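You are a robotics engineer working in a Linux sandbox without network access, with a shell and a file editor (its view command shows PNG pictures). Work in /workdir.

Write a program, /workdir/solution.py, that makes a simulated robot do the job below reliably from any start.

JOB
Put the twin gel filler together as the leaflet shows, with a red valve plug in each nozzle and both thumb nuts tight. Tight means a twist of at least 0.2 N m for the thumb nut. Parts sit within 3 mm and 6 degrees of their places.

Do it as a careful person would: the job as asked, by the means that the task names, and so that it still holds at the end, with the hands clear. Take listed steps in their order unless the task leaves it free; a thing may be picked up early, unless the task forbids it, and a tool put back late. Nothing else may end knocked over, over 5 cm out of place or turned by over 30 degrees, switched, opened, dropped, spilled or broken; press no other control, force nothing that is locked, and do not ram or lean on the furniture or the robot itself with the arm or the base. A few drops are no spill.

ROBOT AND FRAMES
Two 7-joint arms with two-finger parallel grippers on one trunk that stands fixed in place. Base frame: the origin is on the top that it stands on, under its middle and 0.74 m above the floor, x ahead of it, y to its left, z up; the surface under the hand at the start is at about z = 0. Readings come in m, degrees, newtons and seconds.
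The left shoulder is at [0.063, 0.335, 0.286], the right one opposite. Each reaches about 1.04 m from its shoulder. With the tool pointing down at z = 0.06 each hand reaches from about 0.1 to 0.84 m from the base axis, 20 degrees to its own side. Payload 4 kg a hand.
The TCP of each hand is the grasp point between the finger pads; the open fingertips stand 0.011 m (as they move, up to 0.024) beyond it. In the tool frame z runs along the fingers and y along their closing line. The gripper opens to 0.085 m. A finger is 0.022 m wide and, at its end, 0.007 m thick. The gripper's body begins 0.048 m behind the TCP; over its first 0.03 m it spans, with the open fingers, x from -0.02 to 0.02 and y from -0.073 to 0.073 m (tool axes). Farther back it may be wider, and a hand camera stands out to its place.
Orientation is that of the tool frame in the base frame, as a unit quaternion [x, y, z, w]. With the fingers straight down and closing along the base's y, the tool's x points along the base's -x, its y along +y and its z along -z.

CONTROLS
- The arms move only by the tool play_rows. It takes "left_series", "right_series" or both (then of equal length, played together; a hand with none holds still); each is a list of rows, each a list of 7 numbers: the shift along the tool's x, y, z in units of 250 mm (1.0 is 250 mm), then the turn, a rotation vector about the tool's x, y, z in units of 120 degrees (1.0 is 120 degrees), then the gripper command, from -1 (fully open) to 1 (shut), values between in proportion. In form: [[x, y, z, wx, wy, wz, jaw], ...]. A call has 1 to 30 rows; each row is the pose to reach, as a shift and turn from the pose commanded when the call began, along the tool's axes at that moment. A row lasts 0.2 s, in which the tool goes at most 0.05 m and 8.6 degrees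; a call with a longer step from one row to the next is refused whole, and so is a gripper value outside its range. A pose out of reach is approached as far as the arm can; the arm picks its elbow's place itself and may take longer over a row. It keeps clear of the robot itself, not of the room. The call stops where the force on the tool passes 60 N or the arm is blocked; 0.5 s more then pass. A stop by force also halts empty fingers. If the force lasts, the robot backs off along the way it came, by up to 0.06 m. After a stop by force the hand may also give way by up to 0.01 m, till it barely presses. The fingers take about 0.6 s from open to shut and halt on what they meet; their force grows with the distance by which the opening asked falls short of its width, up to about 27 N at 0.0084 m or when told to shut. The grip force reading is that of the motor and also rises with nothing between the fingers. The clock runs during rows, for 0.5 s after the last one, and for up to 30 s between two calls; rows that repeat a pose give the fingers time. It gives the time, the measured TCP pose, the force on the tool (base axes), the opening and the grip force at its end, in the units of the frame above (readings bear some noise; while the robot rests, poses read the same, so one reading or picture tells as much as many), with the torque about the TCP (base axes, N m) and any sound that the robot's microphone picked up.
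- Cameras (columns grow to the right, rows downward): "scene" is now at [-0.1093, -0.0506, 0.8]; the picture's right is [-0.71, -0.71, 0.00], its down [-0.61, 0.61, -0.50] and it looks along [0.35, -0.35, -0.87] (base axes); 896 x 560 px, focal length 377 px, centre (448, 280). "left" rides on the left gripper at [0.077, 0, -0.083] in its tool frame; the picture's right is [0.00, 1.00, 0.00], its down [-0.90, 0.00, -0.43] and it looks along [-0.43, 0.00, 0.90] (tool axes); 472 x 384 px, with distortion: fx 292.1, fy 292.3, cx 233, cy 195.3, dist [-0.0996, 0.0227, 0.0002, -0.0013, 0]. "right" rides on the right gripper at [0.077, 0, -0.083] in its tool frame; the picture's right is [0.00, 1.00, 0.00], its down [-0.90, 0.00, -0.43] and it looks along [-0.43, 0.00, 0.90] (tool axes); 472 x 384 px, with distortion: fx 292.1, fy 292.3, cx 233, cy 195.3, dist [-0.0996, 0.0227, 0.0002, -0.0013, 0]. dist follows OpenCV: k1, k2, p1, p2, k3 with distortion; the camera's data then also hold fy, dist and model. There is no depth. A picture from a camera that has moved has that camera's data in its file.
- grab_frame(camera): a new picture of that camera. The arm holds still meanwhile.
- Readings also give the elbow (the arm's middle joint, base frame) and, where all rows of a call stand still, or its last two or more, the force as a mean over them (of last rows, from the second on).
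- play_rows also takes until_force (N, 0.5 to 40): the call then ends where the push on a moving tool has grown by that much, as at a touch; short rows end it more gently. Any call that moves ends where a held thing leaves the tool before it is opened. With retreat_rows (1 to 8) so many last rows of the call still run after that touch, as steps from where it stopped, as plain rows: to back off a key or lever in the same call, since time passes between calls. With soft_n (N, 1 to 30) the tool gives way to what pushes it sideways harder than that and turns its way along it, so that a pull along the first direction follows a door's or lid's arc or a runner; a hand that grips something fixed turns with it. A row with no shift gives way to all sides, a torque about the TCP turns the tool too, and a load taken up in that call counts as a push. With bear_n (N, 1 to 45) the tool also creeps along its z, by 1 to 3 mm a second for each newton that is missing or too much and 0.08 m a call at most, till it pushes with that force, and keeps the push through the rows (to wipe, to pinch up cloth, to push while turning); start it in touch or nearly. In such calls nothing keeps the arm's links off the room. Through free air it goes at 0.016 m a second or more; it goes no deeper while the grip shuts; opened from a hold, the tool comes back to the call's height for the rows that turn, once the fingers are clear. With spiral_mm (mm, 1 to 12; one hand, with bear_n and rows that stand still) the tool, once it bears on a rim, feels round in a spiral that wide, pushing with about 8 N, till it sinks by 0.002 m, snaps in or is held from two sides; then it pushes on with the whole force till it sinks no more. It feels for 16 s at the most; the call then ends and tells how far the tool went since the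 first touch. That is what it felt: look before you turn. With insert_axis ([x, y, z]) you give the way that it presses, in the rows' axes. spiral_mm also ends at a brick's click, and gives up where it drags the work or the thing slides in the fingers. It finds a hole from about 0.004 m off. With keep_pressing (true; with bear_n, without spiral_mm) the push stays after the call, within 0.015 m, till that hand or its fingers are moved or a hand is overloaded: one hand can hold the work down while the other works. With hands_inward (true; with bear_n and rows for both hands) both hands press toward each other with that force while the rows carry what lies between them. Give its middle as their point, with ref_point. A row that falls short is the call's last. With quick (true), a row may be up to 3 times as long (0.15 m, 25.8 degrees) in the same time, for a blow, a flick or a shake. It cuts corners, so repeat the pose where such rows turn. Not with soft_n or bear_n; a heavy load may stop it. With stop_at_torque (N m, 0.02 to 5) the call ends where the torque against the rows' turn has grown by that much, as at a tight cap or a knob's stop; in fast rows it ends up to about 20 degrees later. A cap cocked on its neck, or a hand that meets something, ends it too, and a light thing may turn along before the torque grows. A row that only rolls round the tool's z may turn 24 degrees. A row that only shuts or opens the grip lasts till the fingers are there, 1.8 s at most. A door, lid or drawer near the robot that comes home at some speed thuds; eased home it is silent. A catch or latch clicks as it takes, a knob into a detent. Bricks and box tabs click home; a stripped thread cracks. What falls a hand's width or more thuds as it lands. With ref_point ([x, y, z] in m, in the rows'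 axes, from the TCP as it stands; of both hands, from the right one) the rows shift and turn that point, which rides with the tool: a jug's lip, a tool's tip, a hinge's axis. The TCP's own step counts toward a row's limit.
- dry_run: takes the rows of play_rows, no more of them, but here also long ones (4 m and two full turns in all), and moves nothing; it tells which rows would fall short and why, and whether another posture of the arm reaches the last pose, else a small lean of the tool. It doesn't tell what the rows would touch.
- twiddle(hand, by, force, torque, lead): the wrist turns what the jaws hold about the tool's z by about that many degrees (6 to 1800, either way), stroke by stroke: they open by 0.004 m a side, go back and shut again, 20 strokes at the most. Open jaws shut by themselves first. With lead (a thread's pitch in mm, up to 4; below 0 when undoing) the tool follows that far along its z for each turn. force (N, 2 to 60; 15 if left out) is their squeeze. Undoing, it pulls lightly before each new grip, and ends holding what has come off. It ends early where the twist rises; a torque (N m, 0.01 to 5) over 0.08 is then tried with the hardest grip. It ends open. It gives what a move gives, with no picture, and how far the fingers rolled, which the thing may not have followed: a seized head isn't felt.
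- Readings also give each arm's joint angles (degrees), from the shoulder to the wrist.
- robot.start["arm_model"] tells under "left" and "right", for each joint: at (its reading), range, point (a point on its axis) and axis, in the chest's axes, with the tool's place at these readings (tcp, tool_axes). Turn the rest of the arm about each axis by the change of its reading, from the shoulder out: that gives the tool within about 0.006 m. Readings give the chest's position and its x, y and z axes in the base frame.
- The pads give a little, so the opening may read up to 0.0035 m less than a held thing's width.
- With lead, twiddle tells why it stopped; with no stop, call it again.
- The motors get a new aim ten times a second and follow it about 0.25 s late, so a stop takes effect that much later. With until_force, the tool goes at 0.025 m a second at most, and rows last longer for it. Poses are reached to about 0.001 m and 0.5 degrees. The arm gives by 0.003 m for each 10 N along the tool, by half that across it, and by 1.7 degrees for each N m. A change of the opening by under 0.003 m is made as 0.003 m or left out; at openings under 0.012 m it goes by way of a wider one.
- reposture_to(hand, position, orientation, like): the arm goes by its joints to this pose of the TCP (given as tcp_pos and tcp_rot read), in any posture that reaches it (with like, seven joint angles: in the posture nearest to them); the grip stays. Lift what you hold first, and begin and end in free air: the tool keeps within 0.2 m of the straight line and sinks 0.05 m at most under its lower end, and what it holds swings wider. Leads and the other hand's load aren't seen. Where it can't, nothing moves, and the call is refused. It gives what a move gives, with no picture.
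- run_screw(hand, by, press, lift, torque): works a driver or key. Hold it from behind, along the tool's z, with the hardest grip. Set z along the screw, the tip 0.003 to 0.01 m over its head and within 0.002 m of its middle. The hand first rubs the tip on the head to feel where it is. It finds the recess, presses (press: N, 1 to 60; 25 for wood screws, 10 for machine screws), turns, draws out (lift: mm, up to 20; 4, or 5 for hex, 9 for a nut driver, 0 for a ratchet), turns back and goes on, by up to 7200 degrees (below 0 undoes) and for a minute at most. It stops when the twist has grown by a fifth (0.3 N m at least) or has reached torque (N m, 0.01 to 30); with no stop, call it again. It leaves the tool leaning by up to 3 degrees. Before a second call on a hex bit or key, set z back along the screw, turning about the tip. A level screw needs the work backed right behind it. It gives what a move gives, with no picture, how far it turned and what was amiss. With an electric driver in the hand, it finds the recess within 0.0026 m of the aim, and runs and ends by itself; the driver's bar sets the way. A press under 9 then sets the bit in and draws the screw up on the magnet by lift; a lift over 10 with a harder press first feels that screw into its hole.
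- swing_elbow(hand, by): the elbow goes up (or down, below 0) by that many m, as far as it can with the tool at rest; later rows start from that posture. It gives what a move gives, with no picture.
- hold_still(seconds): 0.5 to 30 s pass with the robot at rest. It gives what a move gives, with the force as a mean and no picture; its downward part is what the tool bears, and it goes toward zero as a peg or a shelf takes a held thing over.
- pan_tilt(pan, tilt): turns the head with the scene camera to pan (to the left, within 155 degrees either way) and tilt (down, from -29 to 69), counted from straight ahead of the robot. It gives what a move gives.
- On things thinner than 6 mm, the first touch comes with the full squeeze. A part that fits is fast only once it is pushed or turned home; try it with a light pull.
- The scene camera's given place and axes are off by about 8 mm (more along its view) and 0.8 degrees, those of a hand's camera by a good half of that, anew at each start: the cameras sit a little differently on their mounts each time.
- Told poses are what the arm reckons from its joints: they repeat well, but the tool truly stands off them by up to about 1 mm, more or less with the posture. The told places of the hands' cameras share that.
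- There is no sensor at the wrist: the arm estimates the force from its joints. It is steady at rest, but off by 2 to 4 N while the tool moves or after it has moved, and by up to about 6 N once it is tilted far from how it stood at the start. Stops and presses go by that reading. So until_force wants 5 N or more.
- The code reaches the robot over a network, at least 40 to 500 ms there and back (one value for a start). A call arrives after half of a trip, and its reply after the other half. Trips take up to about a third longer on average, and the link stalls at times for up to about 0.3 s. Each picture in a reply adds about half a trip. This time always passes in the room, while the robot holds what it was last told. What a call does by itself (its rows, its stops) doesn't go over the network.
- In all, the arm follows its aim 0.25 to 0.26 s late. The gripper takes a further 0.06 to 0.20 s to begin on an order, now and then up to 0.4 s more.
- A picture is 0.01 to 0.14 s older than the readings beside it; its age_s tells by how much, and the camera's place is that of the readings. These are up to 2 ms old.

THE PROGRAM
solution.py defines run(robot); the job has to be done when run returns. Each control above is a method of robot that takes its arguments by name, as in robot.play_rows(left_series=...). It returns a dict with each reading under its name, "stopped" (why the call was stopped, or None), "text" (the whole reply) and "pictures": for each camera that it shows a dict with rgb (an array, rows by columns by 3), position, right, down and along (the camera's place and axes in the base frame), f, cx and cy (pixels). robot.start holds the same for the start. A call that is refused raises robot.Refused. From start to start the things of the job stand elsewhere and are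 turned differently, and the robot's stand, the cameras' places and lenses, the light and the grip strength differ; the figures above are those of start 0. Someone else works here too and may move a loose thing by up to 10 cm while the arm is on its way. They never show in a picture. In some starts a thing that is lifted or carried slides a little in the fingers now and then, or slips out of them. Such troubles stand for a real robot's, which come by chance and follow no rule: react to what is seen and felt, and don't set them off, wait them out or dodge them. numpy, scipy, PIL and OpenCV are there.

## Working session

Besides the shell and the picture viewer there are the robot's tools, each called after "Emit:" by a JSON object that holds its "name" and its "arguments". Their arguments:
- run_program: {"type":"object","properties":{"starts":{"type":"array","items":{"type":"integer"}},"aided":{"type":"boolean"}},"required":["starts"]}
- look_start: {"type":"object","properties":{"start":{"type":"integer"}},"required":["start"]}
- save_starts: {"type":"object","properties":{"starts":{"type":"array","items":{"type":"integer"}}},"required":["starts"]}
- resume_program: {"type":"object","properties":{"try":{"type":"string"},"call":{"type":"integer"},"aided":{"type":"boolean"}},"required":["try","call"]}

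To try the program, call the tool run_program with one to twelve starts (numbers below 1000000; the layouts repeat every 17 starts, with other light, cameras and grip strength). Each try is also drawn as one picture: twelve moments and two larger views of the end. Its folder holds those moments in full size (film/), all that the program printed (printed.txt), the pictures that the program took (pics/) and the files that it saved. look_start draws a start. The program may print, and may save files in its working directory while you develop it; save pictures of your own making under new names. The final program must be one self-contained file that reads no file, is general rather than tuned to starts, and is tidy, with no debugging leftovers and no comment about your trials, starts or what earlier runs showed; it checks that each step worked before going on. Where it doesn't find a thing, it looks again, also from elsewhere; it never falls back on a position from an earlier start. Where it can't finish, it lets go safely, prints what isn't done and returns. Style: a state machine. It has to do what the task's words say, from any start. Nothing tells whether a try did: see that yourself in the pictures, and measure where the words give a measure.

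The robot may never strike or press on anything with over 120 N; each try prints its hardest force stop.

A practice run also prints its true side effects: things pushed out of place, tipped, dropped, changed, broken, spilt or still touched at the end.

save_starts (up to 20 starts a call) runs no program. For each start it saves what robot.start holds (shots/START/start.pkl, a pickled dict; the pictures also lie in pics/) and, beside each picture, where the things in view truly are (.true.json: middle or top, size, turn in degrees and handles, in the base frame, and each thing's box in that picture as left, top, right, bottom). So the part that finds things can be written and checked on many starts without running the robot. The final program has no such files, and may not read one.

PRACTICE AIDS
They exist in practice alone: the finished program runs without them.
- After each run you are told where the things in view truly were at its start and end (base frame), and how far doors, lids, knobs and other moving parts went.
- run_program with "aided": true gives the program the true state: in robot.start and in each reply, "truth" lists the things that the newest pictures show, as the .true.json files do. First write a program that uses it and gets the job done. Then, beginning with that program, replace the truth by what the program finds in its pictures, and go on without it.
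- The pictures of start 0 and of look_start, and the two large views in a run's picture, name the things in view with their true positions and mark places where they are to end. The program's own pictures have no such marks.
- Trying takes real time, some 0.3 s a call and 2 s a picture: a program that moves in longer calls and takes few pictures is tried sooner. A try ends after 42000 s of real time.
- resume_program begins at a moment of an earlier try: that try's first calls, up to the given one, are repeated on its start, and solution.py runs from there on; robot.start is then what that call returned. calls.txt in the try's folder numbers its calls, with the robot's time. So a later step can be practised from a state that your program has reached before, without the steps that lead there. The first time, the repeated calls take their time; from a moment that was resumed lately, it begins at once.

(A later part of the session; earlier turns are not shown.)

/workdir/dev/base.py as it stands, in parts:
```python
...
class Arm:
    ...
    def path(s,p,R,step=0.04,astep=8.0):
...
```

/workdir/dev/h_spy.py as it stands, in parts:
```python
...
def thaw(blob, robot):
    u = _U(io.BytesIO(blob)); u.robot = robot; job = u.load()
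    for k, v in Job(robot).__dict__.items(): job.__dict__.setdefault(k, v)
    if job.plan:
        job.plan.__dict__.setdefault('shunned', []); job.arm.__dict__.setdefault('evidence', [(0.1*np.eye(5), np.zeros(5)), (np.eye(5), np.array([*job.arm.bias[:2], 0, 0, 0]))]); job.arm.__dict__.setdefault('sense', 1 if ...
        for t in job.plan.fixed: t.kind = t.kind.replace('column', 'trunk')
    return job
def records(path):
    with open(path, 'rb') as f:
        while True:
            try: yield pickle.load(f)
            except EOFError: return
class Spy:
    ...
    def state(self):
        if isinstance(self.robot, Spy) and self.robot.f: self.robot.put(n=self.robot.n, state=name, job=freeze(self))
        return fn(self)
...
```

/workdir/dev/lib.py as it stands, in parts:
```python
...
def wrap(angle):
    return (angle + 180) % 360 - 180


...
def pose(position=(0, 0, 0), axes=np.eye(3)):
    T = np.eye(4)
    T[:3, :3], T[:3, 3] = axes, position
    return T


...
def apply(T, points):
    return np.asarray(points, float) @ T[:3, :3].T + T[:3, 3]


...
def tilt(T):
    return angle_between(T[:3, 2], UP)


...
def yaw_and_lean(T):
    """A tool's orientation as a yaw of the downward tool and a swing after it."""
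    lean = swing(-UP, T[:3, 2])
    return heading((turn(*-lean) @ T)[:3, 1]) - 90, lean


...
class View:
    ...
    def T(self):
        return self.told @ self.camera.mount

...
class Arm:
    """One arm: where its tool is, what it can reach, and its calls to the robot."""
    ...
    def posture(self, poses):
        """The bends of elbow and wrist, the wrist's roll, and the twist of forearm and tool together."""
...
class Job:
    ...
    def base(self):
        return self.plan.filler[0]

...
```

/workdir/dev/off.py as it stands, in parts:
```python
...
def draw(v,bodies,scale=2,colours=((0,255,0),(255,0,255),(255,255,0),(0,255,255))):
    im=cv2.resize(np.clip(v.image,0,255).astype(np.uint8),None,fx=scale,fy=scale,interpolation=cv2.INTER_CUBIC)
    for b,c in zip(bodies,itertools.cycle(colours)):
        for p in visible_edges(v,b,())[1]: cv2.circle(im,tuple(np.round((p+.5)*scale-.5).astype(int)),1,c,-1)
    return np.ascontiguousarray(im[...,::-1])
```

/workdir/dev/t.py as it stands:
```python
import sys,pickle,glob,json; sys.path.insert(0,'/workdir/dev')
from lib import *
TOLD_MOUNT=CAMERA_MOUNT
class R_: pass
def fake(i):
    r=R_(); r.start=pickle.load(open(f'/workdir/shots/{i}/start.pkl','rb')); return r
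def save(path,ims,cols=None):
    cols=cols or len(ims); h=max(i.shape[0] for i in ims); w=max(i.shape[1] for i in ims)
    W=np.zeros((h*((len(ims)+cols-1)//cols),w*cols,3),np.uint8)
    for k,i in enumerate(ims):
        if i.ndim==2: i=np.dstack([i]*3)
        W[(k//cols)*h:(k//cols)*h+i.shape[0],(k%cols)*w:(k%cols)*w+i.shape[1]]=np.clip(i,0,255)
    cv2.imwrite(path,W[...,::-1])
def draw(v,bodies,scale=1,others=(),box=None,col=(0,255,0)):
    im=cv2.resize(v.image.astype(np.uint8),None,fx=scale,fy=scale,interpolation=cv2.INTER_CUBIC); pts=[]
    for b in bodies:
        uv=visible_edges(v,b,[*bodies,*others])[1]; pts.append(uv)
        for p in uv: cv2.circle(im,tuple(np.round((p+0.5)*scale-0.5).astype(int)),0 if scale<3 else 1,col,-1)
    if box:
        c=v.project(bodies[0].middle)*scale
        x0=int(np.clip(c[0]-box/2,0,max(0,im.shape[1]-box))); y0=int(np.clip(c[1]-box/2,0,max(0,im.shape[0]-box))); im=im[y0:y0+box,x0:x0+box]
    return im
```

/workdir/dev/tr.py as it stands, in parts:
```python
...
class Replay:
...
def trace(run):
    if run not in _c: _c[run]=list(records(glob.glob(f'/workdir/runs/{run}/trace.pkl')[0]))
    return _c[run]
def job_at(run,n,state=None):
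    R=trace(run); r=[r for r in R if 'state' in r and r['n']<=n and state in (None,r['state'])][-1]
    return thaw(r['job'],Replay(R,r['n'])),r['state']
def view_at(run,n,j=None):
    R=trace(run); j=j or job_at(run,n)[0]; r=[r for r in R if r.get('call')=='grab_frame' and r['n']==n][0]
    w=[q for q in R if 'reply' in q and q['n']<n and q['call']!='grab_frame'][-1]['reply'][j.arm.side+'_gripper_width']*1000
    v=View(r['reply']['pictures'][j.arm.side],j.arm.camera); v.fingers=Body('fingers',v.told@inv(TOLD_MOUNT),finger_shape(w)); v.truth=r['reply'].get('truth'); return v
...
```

View /workdir/dev/x.png

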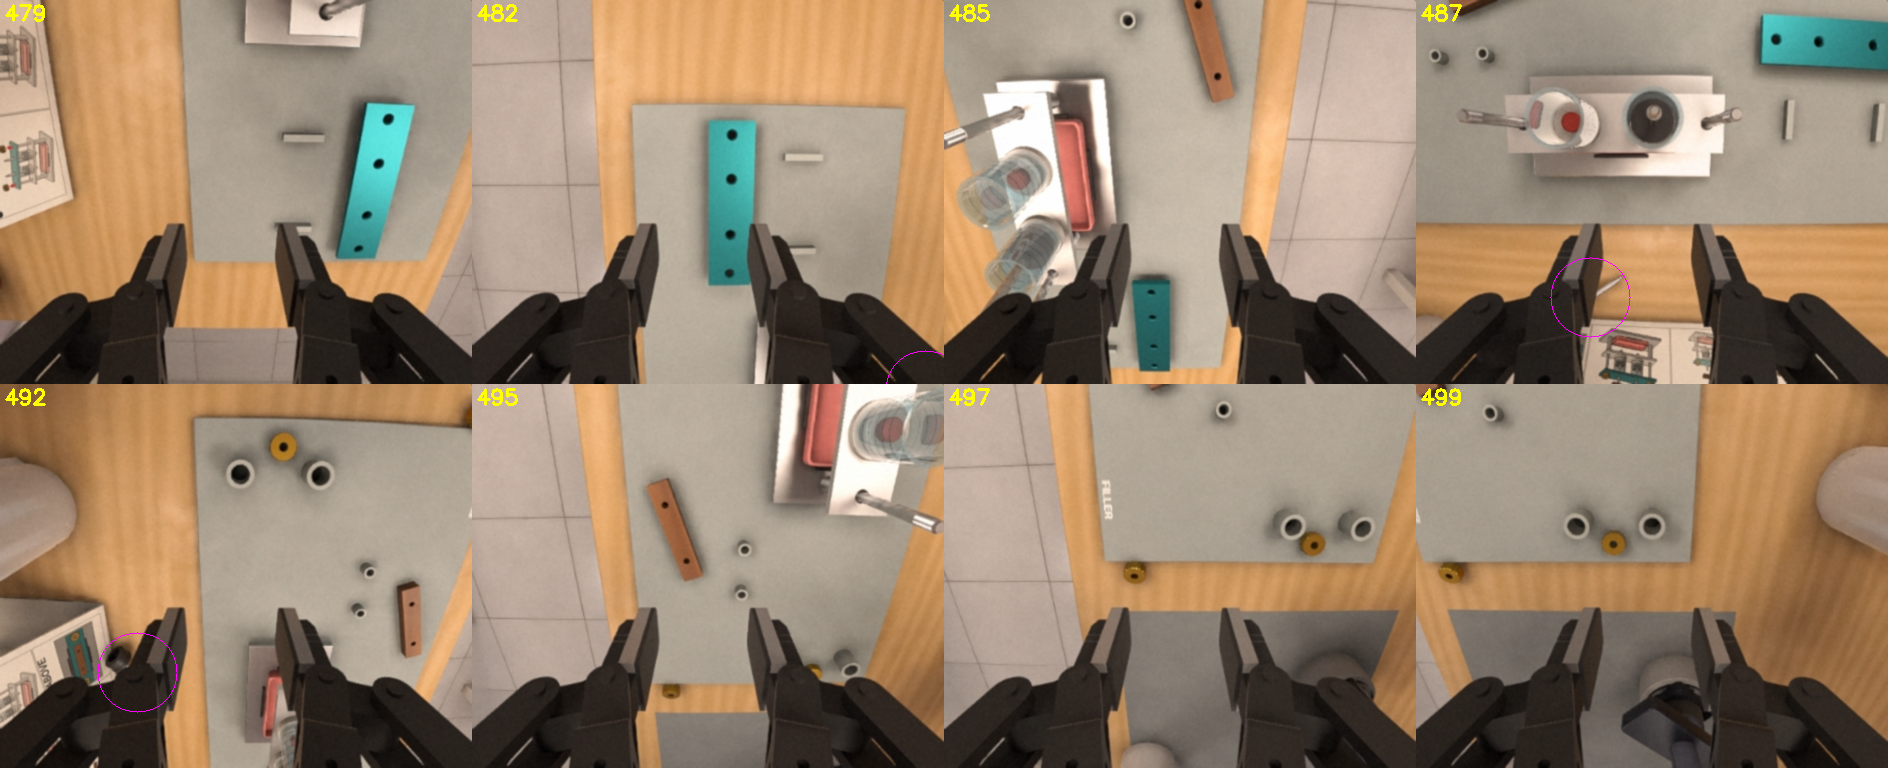

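```bash
cd /workdir/dev && cat > q8.py <<'EOF'
from tr import *
run='036_start105'
j,_=job_at(run,455,'shove'); plan=j.plan
b=j.hemmed_in
print(b.score,tilt(b.T),apply(inv(j.base.T),b.middle),b.resting)
R=trace(run)
ns=[r['n'] for r in R if r.get('call')=='grab_frame' and 442<r['n']<=455]
vs=[view_at(run,n,j) for n in ns]
save('x.png',[draw(v,[b],others=plan.things) for v in vs],3)
# scores of all parts that were ever picked / shoved
import glob,os
for d in sorted(glob.glob('/workdir/runs/036_*')):
    run=os.path.basename(d); R=trace(run); out=[]
    for r in R:
        if r.get('state') in('pick','shove'):
            j=thaw(r['job'],Replay(R,0)); p=j.task.part if r['state']=='pick' else j.hemmed_in
            if p.score<0.6: out.append(f"{r['n']}{r['state'][0]}:{p.kind}:{p.score:.2f}")
    print(run,out)
EOF
python3 q8.py; python3 tr.py 036_start105 690 760 | cut -c1-200
```

```text
0.3195946548964506 100.00000000661959 [ 35.  -32.2  24.5] True
036_start105 ['455s:piston:0.32', '684p:piston:0.47']
036_start110 ['241p:barrel:0.54', '260p:barrel:0.54', '286p:piston:0.51', '313p:piston:0.35', '572p:bar:0.59']
036_start111 ['229p:plug:0.58', '998p:plug:0.59']
036_start112 ['220p:barrel:0.57']
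036_start113 ['143p:plug:0.59', '179p:barrel:0.48', '198p:barrel:0.54', '217p:piston:0.56', '244p:piston:0.56', '505p:bar:0.55']
036_start114 ['26p:pan:0.58', '226p:barrel:0.55', '245p:barrel:0.49', '271p:piston:0.53', '299p:piston:0.34', '374p:nut:0.60', '578p:bar:0.59']
036_start115 ['300p:piston:0.45', '325p:piston:0.55', '588p:bar:0.58']
036_start116 ['212p:barrel:0.59']
036_start117 ['83p:nozzle plate:0.45', '510p:bar:0.59']
036_start118 ['213p:barrel:0.54', '232p:barrel:0.56', '251p:piston:0.55', '278p:piston:0.59']
036_start119 ['22p:pan:0.48', '137p:nozzle:0.53', '156p:nozzle:0.45']
036_start120 ['151p:nozzle:0.60']
  690 1213.5 play  [ 38.7 207.8  21.8] w8.2 F[-3.  -2.7  1.2]  
  691 look [ 39.1 207.3  22.3] piston[ 41.7 209.8   3. ]t100 piston[-32.   1. 142.]t0
  692 1216.0 play  [ 39.1 207.9  62.2] w8.2 F[ 0.1 -1.8 -1.3]  
== 692 carry piston load off [-0.3  0.   0.5] [-0.1  0.  -0.1]
  693 1220.9 play  [-226.2   86.3  132. ] w8.2 F[-1.2  5.7 -8.3] stopped in row 20 (right hand): the arm was b 
  694 1222.3 play  [-226.7   84.7  130.4] w8.2 F[-2.3  1.7 -3.6] stopped in row 1 (right hand): the arm was bl 
  695 1223.2 play  [-228.5   88.4  130. ] w8.2 F[ 0.4  2.3 -2.2] stopped in row 1 (right hand): the arm was bl 
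== 695 set_aside piston load off [-0.3  0.   0.5] [-0.1  0.  -0.1]
  696 1224.2 play  [-226.8   88.9  112.5] w8.2 F[-0.9  2.3 -6.1] stopped in row 2 (right hand): the arm was bl 
  697 1228.8 play  [ -43.5 -129.    78.2] w8.2 F[-0.2  0.8 -0.3]  
  698 1231.0 play {'until_force': 7} [ -46.2 -136.5   60.3] w8.2 F[-2.1  2.8 -1.4] stopped in row 2 (right hand): the force on t 
  699 1231.8 play  [ -46.7 -137.3   60.7] w8.2 F[-3.1  2.5 -0.6]  
  700 1232.8 play  [ -46.5 -138.1   62. ] w18.4 F[-1.5  2.3 -1. ]  
  701 1233.8 play  [  -8.5 -100.   101.7] w18.4 F[-6.5 -6.1  2.2]  
== 701 search piston 
  702 1235.4 play  [  -9.  -100.2  101.7] w39.4 F[-0.3  1.7 -0.9]  
  703 1236.5 play  [ -5.1 -98.3 153.3] w39.4 F[-0.6  0.7 -0.4]  
  704 1239.7 play  [ -86.2 -151.2  149.5] w39.4 F[-0.8 -0.1 -2.2]  
  705 1242.5 play  [ -86.5 -151.4  391.6] w39.4 F[-0.9 -1.2 -0.1]  
706 REFUSED it found no way there; nothing moved
  707 1245.3 play  [ -86.5 -150.   151.4] w39.4 F[-1.7 -1.4 -1. ]  
  708 look [ -86.8 -150.4  151.3] piston[ -62.8 -150.4   47. ]t0 piston[-30.6   1.  142. ]t0
  709 1248.3 play  [ -86.8 -150.1  390.5] w39.4 F[-1.5 -2.4  0.8]  
710 REFUSED it found no way there; nothing moved
  711 1252.0 play  [ -62.9 -176.9  150.9] w39.4 F[ 0.4  0.8 -0.4]  
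  712 1253.7 play  [ -61.4 -175.3  299.6] w39.4 F[-1.8 -1.3 -2.2]  
  713 1254.6 play  [ -59.7 -174.3  307.6] w39.4 F[-1.7 -0.7 -1.8]  
  714 1255.4 play  [ -58.5 -173.6  316.4] w39.4 F[-1.7 -0.7 -0.6]  
  715 1257.0 play  [ -61.5 -177.3  150. ] w39.4 F[-0.6 -2.1  0.8]  
  716 look [ -62.1 -177.7  150. ] piston[ -62.8 -150.4   47. ]t0 piston[-30.6   1.  142. ]t0
  717 1258.9 play  [ -60.  -176.2  299.5] w39.4 F[-0.1 -2.3 -2. ]  
  718 1259.8 play  [ -59.2 -175.   307.9] w39.4 F[ 0.6 -2.  -0.3]  
  719 1260.6 play  [ -57.3 -174.1  315.8] w39.4 F[-0.4 -1.3  0.8]  
  720 1261.4 play  [ -56.4 -173.8  313.9] w39.4 F[-1.  -2.4  0.9]  
  721 1262.2 play  [ -55.4 -173.1  311.6] w39.4 F[-2.8 -2.6  0.1]  
  722 1263.1 play  [ -54.  -172.   309.4] w39.4 F[-1.6 -1.2  0.6]  
  723 1263.9 play  [ -52.6 -171.3  316.8] w39.4 F[-0.6 -1.5 -0.5]  
  724 1264.7 play  [ -50.9 -170.6  326. ] w39.4 F[-1.4 -2.7 -1.7]  
  725 1265.5 play  [ -50.4 -169.7  329.7] w39.4 F[-1.8 -1.1 -1.5]  
  726 1266.4 play  [ -49.5 -169.1  326.4] w39.4 F[-1.3 -0.6  1.3]  
  727 1267.2 play  [ -48.7 -168.5  324.4] w39.4 F[-1.6 -1.6  1.7]  
  728 1268.0 play  [ -47.  -167.7  321.4] w39.4 F[-1.6 -0.1 -0.3]  
  729 1268.8 play  [ -46.  -167.4  326.4] w39.4 F[-0.7 -1.  -3.3]  
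  730 1269.7 play  [ -45.3 -166.6  332.1] w39.4 F[-0.5 -0.5 -2.4]  
  731 1270.5 play  [ -43.8 -166.4  336. ] w39.4 F[-0.1  0.6 -2.8]  
  732 1271.3 play  [ -43.1 -165.9  332.5] w39.4 F[-0.8 -2.3  0.1]  
  733 1272.1 play  [ -42.5 -165.9  329.8] w39.4 F[-0.4 -0.6  0.9]  
  734 1272.9 play  [ -41.7 -164.7  326.5] w39.4 F[ 0.1 -0.5  1.6]  
  735 1273.8 play  [ -39.3 -164.   336.4] w39.4 F[ 0.1  1.4 -1.1]  
  736 1274.6 play  [ -38.6 -163.7  340.5] w39.4 F[-1.  -0.3 -2.3]  
  737 1275.4 play  [ -37.6 -162.5  347.4] w39.4 F[ 0.  -0.6 -2. ]  
  738 1276.2 play  [ -36.7 -161.8  344.4] w39.4 F[ 0.2 -0.8  0.4]  
  739 1277.1 play  [ -35.9 -161.6  341.3] w39.4 F[-1.1 -0.9  0.8]  
  740 1277.9 play  [ -35.  -161.   337.8] w39.4 F[0.4 0.3 0.4]  
  741 1278.7 play  [ -33.3 -160.5  346. ] w39.4 F[-1.1  1.1 -0.6]  
  742 1279.5 play  [ -32.6 -160.   349.8] w39.4 F[-2.1 -0.1 -1.9]  
  743 1280.3 play  [ -31.9 -159.3  352.9] w39.4 F[-2.5  1.1 -1.7]  
  744 1281.2 play  [ -31.  -158.7  350.6] w39.4 F[-1.9  0.6  0.6]  
  745 1282.0 play  [ -30.1 -158.1  348.2] w39.4 F[ 0.  -0.4 -0.5]  
  746 1282.8 play  [ -29.2 -157.4  344.8] w39.4 F[-1.1 -0.9 -0.6]  
  747 1283.6 play  [ -27.9 -157.6  350.7] w39.4 F[-0.2  0.5 -2.1]  
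  748 1284.5 play  [ -27. -157.  355.] w39.4 F[-0.6 -0.5 -2.3]  
  749 1285.3 play  [ -26.6 -156.6  358.9] w39.4 F[-0.4 -0.4 -2.1]  
  750 1286.1 play  [ -25.7 -156.4  356.6] w39.4 F[-1.  -1.4 -1.1]  
  751 1286.9 play  [ -24.3 -155.2  353.8] w39.4 F[-0.6 -0.8 -0.8]  
  752 1287.8 play  [ -23.6 -154.5  351. ] w39.4 F[ 0.  -0.4  0.8]  
  753 1288.6 play  [ -22.  -153.5  360. ] w39.4 F[-1.  -0.9 -1.5]  
  754 1289.4 play  [ -20.9 -153.1  363.1] w39.4 F[-2.5 -0.  -2.3]  
  755 1290.2 play  [ -20.6 -153.   366.1] w39.4 F[-1.8 -0.4 -3.5]  
  756 1291.0 play  [ -20.2 -153.2  360.9] w39.4 F[-2.2 -0.1 -0.3]  
  757 1291.8 play  [ -19.7 -152.9  354.4] w39.4 F[-2.4 -0.9 -0. ]  
  758 1292.7 play  [ -18.5 -152.2  349.5] w39.4 F[-0.6 -0.3  0.5]  
  759 1293.5 play  [ -16.  -151.5  358.4] w39.4 F[-1.8  0.1 -3.2]  
  760 1294.3 play  [ -15.8 -150.5  361.8] w39.4 F[-2.4 -0.  -4. ]  
```

View /workdir/dev/x.png

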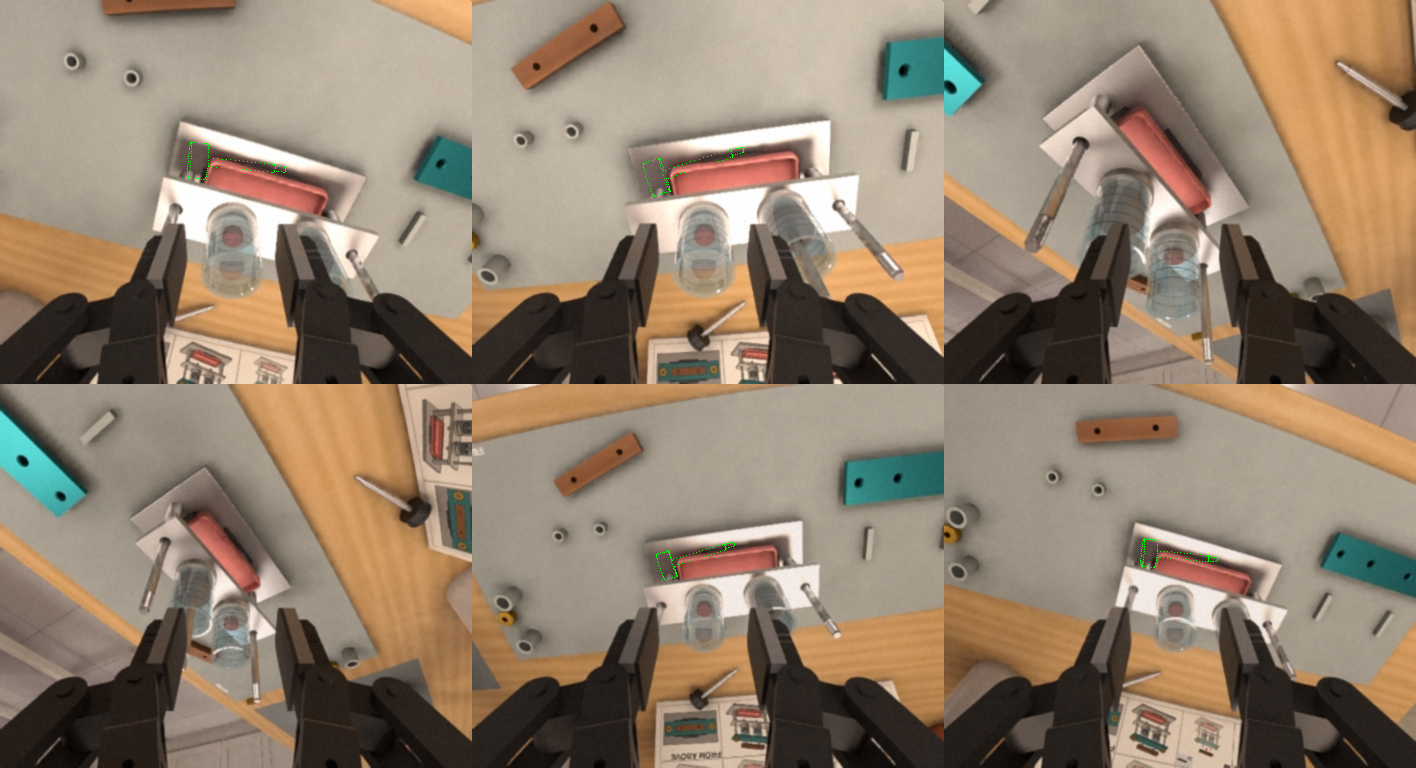

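```bash
cd /workdir/dev && cat > q9.py <<'EOF'
from tr import *
run=sys.argv[1]; a,b=int(sys.argv[2]),int(sys.argv[3])
R=trace(run); j,_=job_at(run,b); s=j.arm.side
print(R[0]['start']['arm_model'][s]['range'], j.arm.shoulder)
for r in R:
    if a<=r.get('n',-1)<=b:
        if 'state' in r: print('==',r['state'])
        elif 'reply' in r and r['call']!='grab_frame':
            o=r['reply']; T=pose(1000*np.array(o[s+'_tcp_pos']),Rotation.from_quat(o[s+'_tcp_rot']).as_matrix())
            y,l=yaw_and_lean(T)
            print(r['n'],len(r['args'].get(s+'_series',[])),T[:3,3].round(),'yaw',round(y),'lean',l.round(),np.array(o[s+'_joint angles']).round(),'pred',np.ravel(j.arm.posture(T)).round(),(o['stopped'] or '')[:60])
        elif 'refused' in r: print(r['n'],'REFUSED')
EOF
python3 q9.py 036_start105 670 800 | awk 'NR<48 || NR%4==0' | cut -c1-220
```

```text
[[-175.0, 175.0], [-126.0, 126.0], [-175.0, 175.0], [2.0, 145.0], [-175.0, 175.0], [-117.0, 117.0], [-175.0, 175.0]] [  60.3 -335.5  285.9]
670 9 [ 467. -216.  194.] yaw -92 lean [-15.   1.   0.] [ 12.  28. -20.  95.  24.  68.  47.] pred [95. 66. 55. 70.] 
672 3 [ 468. -164.  256.] yaw -92 lean [-15.   0.   0.] [ 17.  28. -21.  84.  22.  80.  45.] pred [84. 78. 53. 66.] 
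674 9 [ 537. -268.  286.] yaw -147 lean [ 0.  0. -0.] [  1.  25. -10.  78.   4.  77.  22.] pred [79. 77. 25. 25.] 
676 17 [ 484. -464.  256.] yaw -262 lean [15.  2. -0.] [-16.  27.  16.  84. -19.  80. -46.] pred [ 84.  78. -53. -66.] 
== choose
== search
678 1 [ 484. -464.  256.] yaw -262 lean [15.  2. -0.] [-16.  27.  16.  84. -19.  80. -46.] pred [ 84.  78. -53. -66.] 
679 12 [ 214. -477.  198.] yaw 19 lean [ 0. -0.  0.] [ -11.   -6.   31.  134.    4.   51. -122.] pred [ 134.   51. -118. -119.] 
681 13 [ 288. -506.  198.] yaw -241 lean [-0. -0.  0.] [-11.   6.  30. 124.  -4.  51. -18.] pred [123.  51. -24. -24.] 
683 11 [ 310. -439.  198.] yaw -156 lean [ 0. -0.  0.] [ -8.   4.  17. 126.  -2.  51.  49.] pred [126.  51.  46.  46.] 
== choose
== pick
685 1 [ 310. -440.  198.] yaw -156 lean [ 0. -0.  0.] [ -8.   4.  17. 126.  -2.  51.  50.] pred [126.  51.  46.  46.] 
686 11 [ 342. -445.   74.] yaw -192 lean [10. 49. -0.] [-4. 57. 24. 87. -8. 88. 19.] pred [87. 87.  3.  7.] 
688 2 [ 303. -436.   42.] yaw -193 lean [11. 49. -0.] [-4. 58. 23. 96. -9. 79. 19.] pred [96. 78.  2.  6.] 
689 1 [ 289. -434.   30.] yaw -193 lean [11. 49. -0.] [ -4.  59.  22.  98. -10.  76.  19.] pred [98. 75.  2.  7.] 
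690 1 [ 290. -434.   30.] yaw -193 lean [11. 49. -0.] [ -4.  59.  22.  98. -10.  76.  19.] pred [98. 75.  2.  7.] 
692 2 [ 289. -434.   70.] yaw -193 lean [11. 49. -0.] [-4. 54. 23. 99. -8. 80. 19.] pred [99. 79.  2.  7.] 
== carry
693 20 [ 562. -536.  140.] yaw -178 lean [ -2. -49.   0.] [-78.  54. -65. 126. -37. -27.  89.] pred [128.  34. 166.  33.] stopped in row 20 (right hand): the arm was blocked (upper a
694 1 [ 564. -535.  138.] yaw -176 lean [ -1. -49.   0.] [-78.  56. -65. 126. -35. -27.  89.] pred [128.  35. 168.  35.] stopped in row 1 (right hand): the arm was blocked (upper ar
695 1 [ 563. -539.  138.] yaw -177 lean [ -2. -49.   0.] [-78.  55. -65. 126. -35. -28.  88.] pred [128.  35. 169.  34.] stopped in row 1 (right hand): the arm was blocked (upper ar
== set_aside
696 2 [ 561. -538.  120.] yaw -176 lean [ -3. -49.   0.] [-77.  58. -63. 127. -32. -31.  88.] pred [129.  37. 174.  35.] stopped in row 2 (right hand): the arm was blocked (upper ar
697 17 [ 586. -254.   86.] yaw -177 lean [ -2. -50.   0.] [-21.  60. -56. 133. -42. -71.  54.] pred [ 134.   45. -172.  -13.] 
698 3 [ 594. -251.   68.] yaw -177 lean [ -2. -51.   0.] [-20.  64. -53. 132. -37. -74.  51.] pred [ 133.   50. -174.  -14.] stopped in row 2 (right hand): the force on the tool changed
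699 1 [ 594. -251.   69.] yaw -176 lean [ -2. -51.   0.] [-20.  64. -53. 132. -36. -74.  51.] pred [ 133.   50. -174.  -14.] 
700 1 [ 595. -250.   70.] yaw -176 lean [ -2. -52.   0.] [-20.  64. -53. 132. -36. -74.  51.] pred [ 133.   51. -174.  -14.] 
701 2 [ 541. -250.  110.] yaw -177 lean [ -2. -50.   0.] [-20.  56. -59. 140. -46. -75.  48.] pred [ 141.   48. -173.  -18.] 
== search
702 1 [ 542. -250.  110.] yaw -177 lean [ -2. -50.   0.] [-20.  56. -59. 140. -46. -75.  48.] pred [ 141.   48. -173.  -18.] 
703 2 [ 537. -249.  161.] yaw -177 lean [ -2. -51.   0.] [-23.  46. -65. 140. -53. -70.  52.] pred [ 141.   40. -166.  -17.] 
704 13 [ 632. -269.  158.] yaw -226 lean [ 0.  0. -0.] [ -21.   59.  -66.   69. -128.  -82.   95.] pred [ 71.  66. -53. -53.] 
705 7 [ 632. -269.  400.] yaw -226 lean [ 0. -0.  0.] [  -6.   49.  -66.   27. -129. -116.  113.] pred [ 28. 110. -53. -53.] 
706 REFUSED
707 7 [ 632. -270.  159.] yaw -226 lean [-0.  0.  0.] [ -21.   59.  -66.   69. -127.  -82.   95.] pred [ 70.  67. -53. -53.] 
709 7 [ 632. -270.  398.] yaw -226 lean [-0.  0.  0.] [  -6.   49.  -66.   27. -129. -116.  113.] pred [ 28. 110. -53. -53.] 
710 REFUSED
711 11 [ 634. -234.  159.] yaw -142 lean [-0.  0.  0.] [ -18.   65.  -78.   67. -117.  -90.  173.] pred [68. 68. 28. 28.] 
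712 7 [ 632. -234.  308.] yaw -142 lean [-0.  0.  0.] [ -12.   65. -106.   48. -100. -118.  176.] pred [50. 91. 28. 28.] 
713 3 [ 630. -234.  316.] yaw -142 lean [-0. -0.  0.] [ -12.   65. -106.   48. -100. -118.  175.] pred [49. 92. 28. 28.] 
714 3 [ 628. -234.  324.] yaw -142 lean [ 0. -1.  0.] [ -12.   64. -106.   48. -100. -118.  175.] pred [50. 92. 28. 28.] 
715 5 [ 633. -233.  158.] yaw -141 lean [-0.  0.  0.] [ -19.   73.  -93.   67. -104.  -99.  168.] pred [69. 67. 28. 28.] 
717 7 [ 631. -233.  308.] yaw -141 lean [ 0.  0. -0.] [ -12.   66. -106.   49. -100. -118.  176.] pred [50. 91. 28. 28.] 
718 3 [ 630. -233.  316.] yaw -142 lean [-0. -1.  0.] [ -12.   65. -106.   48. -100. -118.  175.] pred [50. 91. 28. 28.] 
719 3 [ 628. -232.  324.] yaw -142 lean [ 0. -1.  0.] [ -12.   64. -106.   48. -100. -118.  175.] pred [49. 92. 27. 27.] 
720 11 [ 627. -232.  322.] yaw -142 lean [ 0. -1.  0.] [ -12.   64. -106.   49. -100. -118.  175.] pred [50. 92. 28. 28.] 
724 2 [ 621. -230.  334.] yaw -140 lean [ 1. -2.  0.] [ -12.   63. -107.   50. -101. -118.  175.] pred [51. 91. 29. 29.] 
728 11 [ 616. -230.  329.] yaw -138 lean [ 0. -3.  0.] [ -14.   63. -108.   53. -102. -117.  175.] pred [55. 88. 31. 31.] 
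732 9 [ 612. -228.  340.] yaw -138 lean [ 1. -3.  0.] [ -14.   62. -108.   53. -102. -117.  175.] pred [54. 89. 31. 31.] 
736 2 [ 607. -226.  348.] yaw -137 lean [ 1. -4.  0.] [ -14.   62. -110.   54. -101. -118.  176.] pred [55. 89. 32. 32.] 
740 9 [ 603. -226.  346.] yaw -135 lean [ 1. -4.  0.] [ -15.   62. -111.   57. -102. -118.  175.] pred [58. 87. 34. 33.] 
744 13 [ 598. -225.  359.] yaw -135 lean [ 1. -5.  0.] [ -15.   61. -111.   57. -102. -118.  175.] pred [58. 87. 34. 33.] 
748 2 [ 594. -223.  363.] yaw -134 lean [ 2. -6.  0.] [ -16.   61. -112.   58. -103. -118.  176.] pred [59. 87. 35. 34.] 
752 13 [ 590. -222.  359.] yaw -132 lean [ 1. -6.  0.] [ -16.   61. -112.   60. -103. -117.  176.] pred [61. 85. 36. 36.] 
756 7 [ 587. -221.  369.] yaw -132 lean [ 2. -7.  0.] [ -17.   60. -112.   60. -104. -117.  176.] pred [61. 86. 36. 36.] 
760 1 [ 582. -220.  370.] yaw -130 lean [ 2. -8.  0.] [ -17.   60. -114.   62. -103. -117.  175.] pred [63. 84. 37. 37.] 
764 7 [ 581. -218.  357.] yaw -129 lean [ 2. -7.  0.] [ -17.   62. -115.   64. -102. -117.  175.] pred [66. 82. 39. 39.] 
766 2 [ 579. -217.  367.] yaw -129 lean [ 2. -8.  0.] [ -17.   61. -115.   64. -102. -117.  175.] pred [65. 83. 38. 38.] 
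770 7 [ 616. -254.  399.] yaw -195 lean [ 0. -0.  0.] [  -9.   50.  -77.   34. -124. -116.  136.] pred [ 35. 107. -24. -24.] 
775 1 [ 616. -254.   84.] yaw -196 lean [-0.  0.  0.] [  8.  46.   1.  79.  -1.  55. -23.] pred [ 79.  55. -24. -24.] 
779 12 [ 441. -292.  274.] yaw -195 lean [ 0. -0.  0.] [  6.  12.   1.  99.  -0.  69. -20.] pred [ 99.  69. -21. -22.] 
== insert
786 2 [ 441. -292.  179.] yaw -194 lean [ 0. -0.  0.] [  6.  19.   1. 110.  -0.  51. -19.] pred [110.  51. -21. -21.] 
789 2 [ 440. -293.  213.] yaw -194 lean [ 0. -0.  0.] [  6.  16.   1. 107.  -0.  57. -19.] pred [107.  57. -21. -21.] 
793 1 [ 441. -291.  240.] yaw -195 lean [-0.  0.  0.] [  6.  14.   1. 103.   0.  63. -21.] pred [103.  63. -22. -22.] 
798 1 [ 442. -292.  245.] yaw -195 lean [ 0. -0.  0.] [  6.  14.   1. 103.  -0.  63. -20.] pred [103.  63. -21. -22.] 
799 1 [ 442. -293.  245.] yaw -195 lean [ 0. -0.  0.] [  6.  14.   1. 103.  -0.  63. -20.] pred [103.  63. -21. -21.] 
```

```bash
cd /workdir/dev && cat > q10.py <<'EOF'
from tr import *
import os
from multiprocessing import Pool
def one(d):
    run=os.path.basename(d)
    try: R=list(records(d+'/trace.pkl'))
    except Exception as e: return run,'ERR'
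    st=R[0]['start']; r0=R_(); r0.start=st
    arms={s:Arm(r0,s) for s in('left','right')}
    out=[];state='';last=None
    for r in R:
        if 'state' in r: state=r['state']
        elif 'reply' in r and r['call']=='play_rows':
            s='left' if 'left_series' in r['args'] else 'right'; o=r['reply']; a=arms[s]
            T=pose(1000*np.array(o[s+'_tcp_pos']),Rotation.from_quat(o[s+'_tcp_rot']).as_matrix())
            e,w,ro,tw=np.ravel(a.posture(T)); q=np.array(o[s+'_joint angles']); a.joints=q
            plain=w>20 and abs(wrap(tw-ro))<80
            tag=('' if plain else 'N')+('T' if a.turning_over else '')+('B' if 'blocked' in (o['stopped'] or '') else '')
            if tag and tag!=last: out.append(f"{r['n']}{state[:4]}:{tag}(w{w:.0f},d{wrap(tw-ro):.0f},q3 {q[2]:.0f})"+(o['stopped'][28:150] if 'B' in tag else ''))
            last=tag
    return run,out
ds=[d for p in ('029','032','036') for d in sorted(glob.glob(f'/workdir/runs/{p}_*'))]
with Pool(4) as P:
    for run,out in P.imap(one,ds): print(run,*out)
EOF
nproc; python3 q10.py | cut -c1-900
```

```text
2
029_start12 342carr:N(w55,d127,q3 -15)
029_start15 2find:T(w90,d-0,q3 64) 134pick:N(w17,d-1,q3 -7)
029_start2 2find:B(w92,d-4,q3 40)d): the arm was blocked (forearm on something outside); the commanded pose is now the measured one 24surv:T(w59,d0,q3 -92)
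029_start34 2find:T(w90,d-0,q3 67) 246pick:N(w20,d4,q3 -13) 470pick:N(w12,d1,q3 60)
029_start35 2find:T(w91,d0,q3 59) 14surv:T(w59,d0,q3 -52) 228carr:T(w70,d-0,q3 106)
029_start42 414pick:N(w28,d-85,q3 -7)
029_start45 2find:T(w91,d-0,q3 68) 15surv:T(w58,d0,q3 -52)
029_start48 169pick:N(w20,d-1,q3 7) 209pick:N(w19,d-0,q3 20) 335sear:T(w51,d-0,q3 61)
032_start51 2find:T(w90,d-0,q3 58) 157pick:N(w20,d6,q3 -13) 374pick:N(w13,d1,q3 57)
032_start52 15surv:T(w59,d0,q3 -52)
032_start54 15surv:T(w60,d0,q3 -53) 99pick:N(w18,d1,q3 -4) 166pick:N(w17,d2,q3 -6) 329pick:N(w18,d-1,q3 10)
032_start55 2find:T(w90,d0,q3 57)
032_start56 2find:T(w90,d-0,q3 55) 266pick:N(w17,d-0,q3 -5) 387set_:N(w18,d-10,q3 6) 588pick:N(w14,d0,q3 13)
032_start57 15surv:T(w59,d0,q3 -56) 284sear:T(w51,d-0,q3 57) 286sear:B(w85,d1,q3 36)): the arm was blocked (upper arm on something outside); the commanded pose is now the measured one 287sear:T(w52,d-0,q3 56) 324carr:N(w46,d127,q3 -3) 336pick:T(w60,d0,q3 -33)
032_start58 2find:T(w91,d-0,q3 63) 156pick:N(w17,d-1,q3 3) 298carr:N(w46,d126,q3 -6) 310pick:T(w60,d0,q3 -33)
032_start59 108pick:N(w20,d0,q3 -4) 321carr:N(w45,d118,q3 14)
032_start60 2find:T(w91,d-0,q3 50) 414pick:N(w16,d-1,q3 4) 661pick:N(w19,d0,q3 13)
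032_start61 2find:B(w93,d-6,q3 39)d): the arm was blocked (forearm on something outside); the commanded pose is now the measured one 71shov:N(w7,d-95,q3 11) 100shov:N(w13,d-64,q3 16) 115shov:N(w7,d-30,q3 8) 161shov:N(w18,d-48,q3 13)
036_start105 181pick:N(w19,d1,q3 -12) 257pick:N(w39,d-86,q3 -46) 337pick:N(w16,d2,q3 -27) 488sear:T(w59,d0,q3 -45) 693carr:NB(w34,d-133,q3 -65)d): the arm was blocked (upper arm on something outside); the commanded pose is now the measured one 697set_:N(w45,d158,q3 -56) 704sear:T(w66,d-0,q3 -66) 837pick:N(w17,d-1,q3 -10)
036_start110 322carr:N(w45,d118,q3 59)
036_start111 2find:T(w91,d-0,q3 54) 204pick:N(w20,d-0,q3 -2) 231pick:N(w30,d98,q3 47) 455inse:N(w20,d1,q3 21) 561inse:N(w20,d0,q3 22) 631pick:N(w20,d-0,q3 21)
036_start112 2find:B(w93,d-5,q3 39)d): the arm was blocked (forearm on something outside); the commanded pose is now the measured one 177pick:N(w20,d-2,q3 -16)
036_start113 2find:T(w91,d0,q3 60)
036_start114 2find:T(w90,d0,q3 68) 15surv:T(w59,d0,q3 -55) 250pick:N(w19,d1,q3 21) 309carr:N(w52,d126,q3 -2)
036_start115 2find:T(w91,d0,q3 56) 80pick:N(w20,d-1,q3 -7) 304pick:N(w15,d-39,q3 -5) 334carr:N(w48,d103,q3 70) 471pick:T(w57,d-0,q3 59) 474pick:N(w13,d-0,q3 31)
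036_start116 154pick:N(w20,d2,q3 6)
036_start117 2find:T(w91,d0,q3 54) 176pick:N(w16,d-2,q3 -3)
036_start118 218pick:N(w19,d0,q3 45) 407pick:N(w20,d1,q3 10)
036_start119 2find:T(w90,d0,q3 57) 119sear:T(w59,d0,q3 -58) 219pick:N(w20,d8,q3 5) 441pick:N(w13,d-1,q3 13)
036_start120 2find:T(w91,d0,q3 45) 129shov:N(w14,d-1,q3 -7)
```

```bash
cd /workdir/dev && cat > q11.py <<'EOF'
from tr import *
for run,a,b in(('036_start112',0,3),('032_start61',0,3),('029_start2',0,3),('032_start57',283,288),('036_start105',692,696)):
    R=trace(run); st=R[0]['start']
    print(run,{k:st[k] for k in st if 'tcp_pos' in k or 'elbow' in k or 'head' in k})
    for r in R:
        if a<=r.get('n',-1)<=b and 'reply' in r and r['call']=='play_rows':
            s='left' if 'left_series' in r['args'] else 'right'; o=r['reply']
            print('  ',r['n'],s,len(r['args'][s+'_series']),np.array(o[s+'_tcp_pos'])*1000,'elbow',np.array(o[s+'_elbow'])*1000,o[s+'_joint angles'],o[s+'_contact_force'],o['stopped'])
EOF
python3 q11.py | cut -c1-330; ls ../runs/036_start112 ../runs/036_start112/film; ls ../shots/10/pics
```

```text
036_start112 {'left_tcp_pos': [0.4475, 0.4694, 0.2811], 'left_elbow': [0.188, 0.3202, 0.687], 'right_tcp_pos': [0.3725, 0.0547, 0.332], 'right_elbow': [0.1789, -0.192, 0.665], 'head pan, tilt': [45.1, 52.4]}
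   1 right 2 [372.1  54.8 380.2] elbow [ 179.1 -193.1  665. ] [50.6, 25.6, -0.4, 60.0, 0.2, 94.4, 129.0] [-0.4, 0.3, -1.3] None
   2 right 17 [ 246.7 -445.8  396.3] elbow [ -64.1 -384.   684.1] [20.5, -19.3, 38.7, 101.7, 6.9, 93.1, 109.4] [-2.4, 4.1, 1.2] stopped in row 16 (right hand): the arm was blocked (forearm on something outside); the commanded pose is now the measured one
   3 left 1 [447.7 469.7 320.7] elbow [175.8 321.1 690. ] [7.9, 15.6, 37.1, 88.4, -9.5, 79.0, -149.9] [-0.1, 0.8, -1.0] None
032_start61 {'left_tcp_pos': [0.3715, 0.4836, 0.3573], 'left_elbow': [0.095, 0.3391, 0.7049], 'right_tcp_pos': [0.3723, 0.0548, 0.3084], 'right_elbow': [0.1799, -0.1899, 0.6641], 'head pan, tilt': [54.1, 53.9]}
   1 right 2 [372.   54.7 380.2] elbow [ 179.  -193.2  664.9] [50.6, 25.6, -0.4, 60.0, 0.2, 94.3, 129.0] [0.1, -0.6, -1.7] None
   2 right 17 [ 247.6 -443.5  395.3] elbow [ -66.1 -383.9  684. ] [20.2, -19.5, 39.2, 102.0, 5.9, 92.7, 109.4] [-0.8, 4.8, -0.9] stopped in row 17 (right hand): the arm was blocked (forearm on something outside); the commanded pose is now the measured one
   3 left 20 [521.2 526.6 294.6] elbow [236.  410.1 660. ] [-23.0, 27.3, 0.3, 72.8, 0.0, 80.2, 1.0] [0.0, -2.5, -1.4] None
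029_start2 {'left_tcp_pos': [0.4109, 0.6302, 0.2873], 'left_elbow': [0.1921, 0.4191, 0.6752], 'right_tcp_pos': [0.3715, 0.0602, 0.3451], 'right_elbow': [0.1729, -0.1829, 0.6641], 'head pan, tilt': [45.7, 56.3]}
   1 right 1 [371.4  60.3 379.5] elbow [ 174.  -184.1  663.9] [53.8, 26.1, 4.8, 59.3, -2.2, 94.7, 130.3] [-0.4, 0.7, 1.1] None
   2 right 17 [ 244.4 -448.3  395.6] elbow [ -71.9 -402.9  679.1] [26.2, -21.5, 39.9, 102.3, 10.2, 93.4, 105.2] [0.2, -2.3, 0.1] stopped in row 17 (right hand): the arm was blocked (forearm on something outside); the commanded pose is now the measured one
   3 left 1 [410.9 630.3 320.2] elbow [186.  415.  677.8] [-31.8, 21.0, 13.4, 78.3, -4.8, 81.2, -134.9] [0.2, -0.6, -1.3] None
032_start57 {'left_tcp_pos': [0.4594, -0.0222, 0.363], 'left_elbow': [0.247, 0.2081, 0.642], 'right_tcp_pos': [0.4229, -0.6222, 0.2574], 'right_elbow': [0.205, -0.4211, 0.6699], 'head pan, tilt': [-25.9, 57.5]}
   284 right 13 [ 248.5 -356.   197.4] elbow [   9.9 -456.1  684.1] [65.1, -19.5, 57.1, 137.4, 19.8, 55.4, -50.0] [-0.2, 0.3, 1.1] None
   286 right 6 [ 249.  -353.5  351.4] elbow [ -29.9 -492.2  664.1] [58.9, -26.5, 36.1, 112.9, 16.1, 89.7, -54.6] [0.3, -0.3, 0.2] stopped in row 6 (right hand): the arm was blocked (upper arm on something outside); the commanded pose is now the measured one
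   287 right 11 [ 231.2 -288.   198.5] elbow [  99.1 -535.9  650.9] [98.4, -30.6, 56.1, 138.9, 28.2, 62.3, -4.5] [0.0, -0.3, 1.1] None
036_start105 {'left_tcp_pos': [0.5434, -0.0123, 0.2893], 'left_elbow': [0.306, 0.194, 0.599], 'right_tcp_pos': [0.4926, -0.5186, 0.2862], 'right_elbow': [0.253, -0.326, 0.6599], 'head pan, tilt': [-12.3, 54.0]}
   692 right 2 [ 289.2 -433.5   70.2] elbow [ 399.9 -358.9  532. ] [-4.0, 53.9, 23.3, 99.2, -7.8, 79.6, 19.1] [1.2, 1.4, -1.3] None
   693 right 20 [ 562.5 -535.8  140. ] elbow [ 121.1 -664.   535.1] [-78.1, 54.5, -64.8, 126.0, -37.0, -26.7, 88.8] [-3.2, -4.9, -8.3] stopped in row 20 (right hand): the arm was blocked (upper arm on something outside); the commanded pose is now the measured one
   694 right 1 [ 564.  -535.   138.4] elbow [ 121. -668.  529.] [-78.3, 55.5, -64.8, 126.3, -34.6, -27.3, 88.6] [0.4, -2.8, -3.6] stopped in row 1 (right hand): the arm was blocked (upper arm on something outside); the commanded pose is now the measured one
   695 right 1 [ 562.7 -538.9  138. ] elbow [ 120.  -668.   530.1] [-78.3, 55.3, -64.6, 126.4, -34.7, -27.8, 88.5] [-1.9, -1.3, -2.2] stopped in row 1 (right hand): the arm was blocked (upper arm on something outside); the commanded pose is now the measured one
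   696 right 2 [ 561.1 -538.   120.5] elbow [ 129.9 -676.2  515.1] [-77.1, 57.8, -63.3, 127.2, -31.9, -31.1, 87.9] [-1.0, -2.2, -6.1] stopped in row 2 (right hand): the arm was blocked (upper arm on something outside); the commanded pose is now the measured one
../runs/036_start112:
calls.txt
film
film.png
pics
printed.txt
solution.py
trace.pkl

../runs/036_start112/film:
00_0s.png
01_28s.png
02_88s.png
03_113s.png
04_163s.png
05_206s.png
06_293s.png
07_364s.png
08_502s.png
09_626s.png
10_815s.png
11_889s.png
000_left.json
000_left.png
000_left.true.json
000_right.json
000_right.png
000_right.true.json
000_scene.json
000_scene.png
000_scene.true.json
```

```bash
cd /workdir/dev && python3 -c "
import cv2,numpy as np
a=[cv2.imread(f) for f in ('../runs/036_start112/film/00_0s.png','../runs/036_start112/film/01_28s.png','../runs/036_start105/film/00_0s.png','../runs/036_start105/film/05_'+[f for f in __import__('os').listdir('../runs/036_start105/film') if f.startswith('05_')][0][3:])]
print(a[0].shape)
cv2.imwrite('x.png',np.vstack([np.hstack(a[:2]),np.hstack(a[2:])]))"
```

```text
(400, 640, 3)
```

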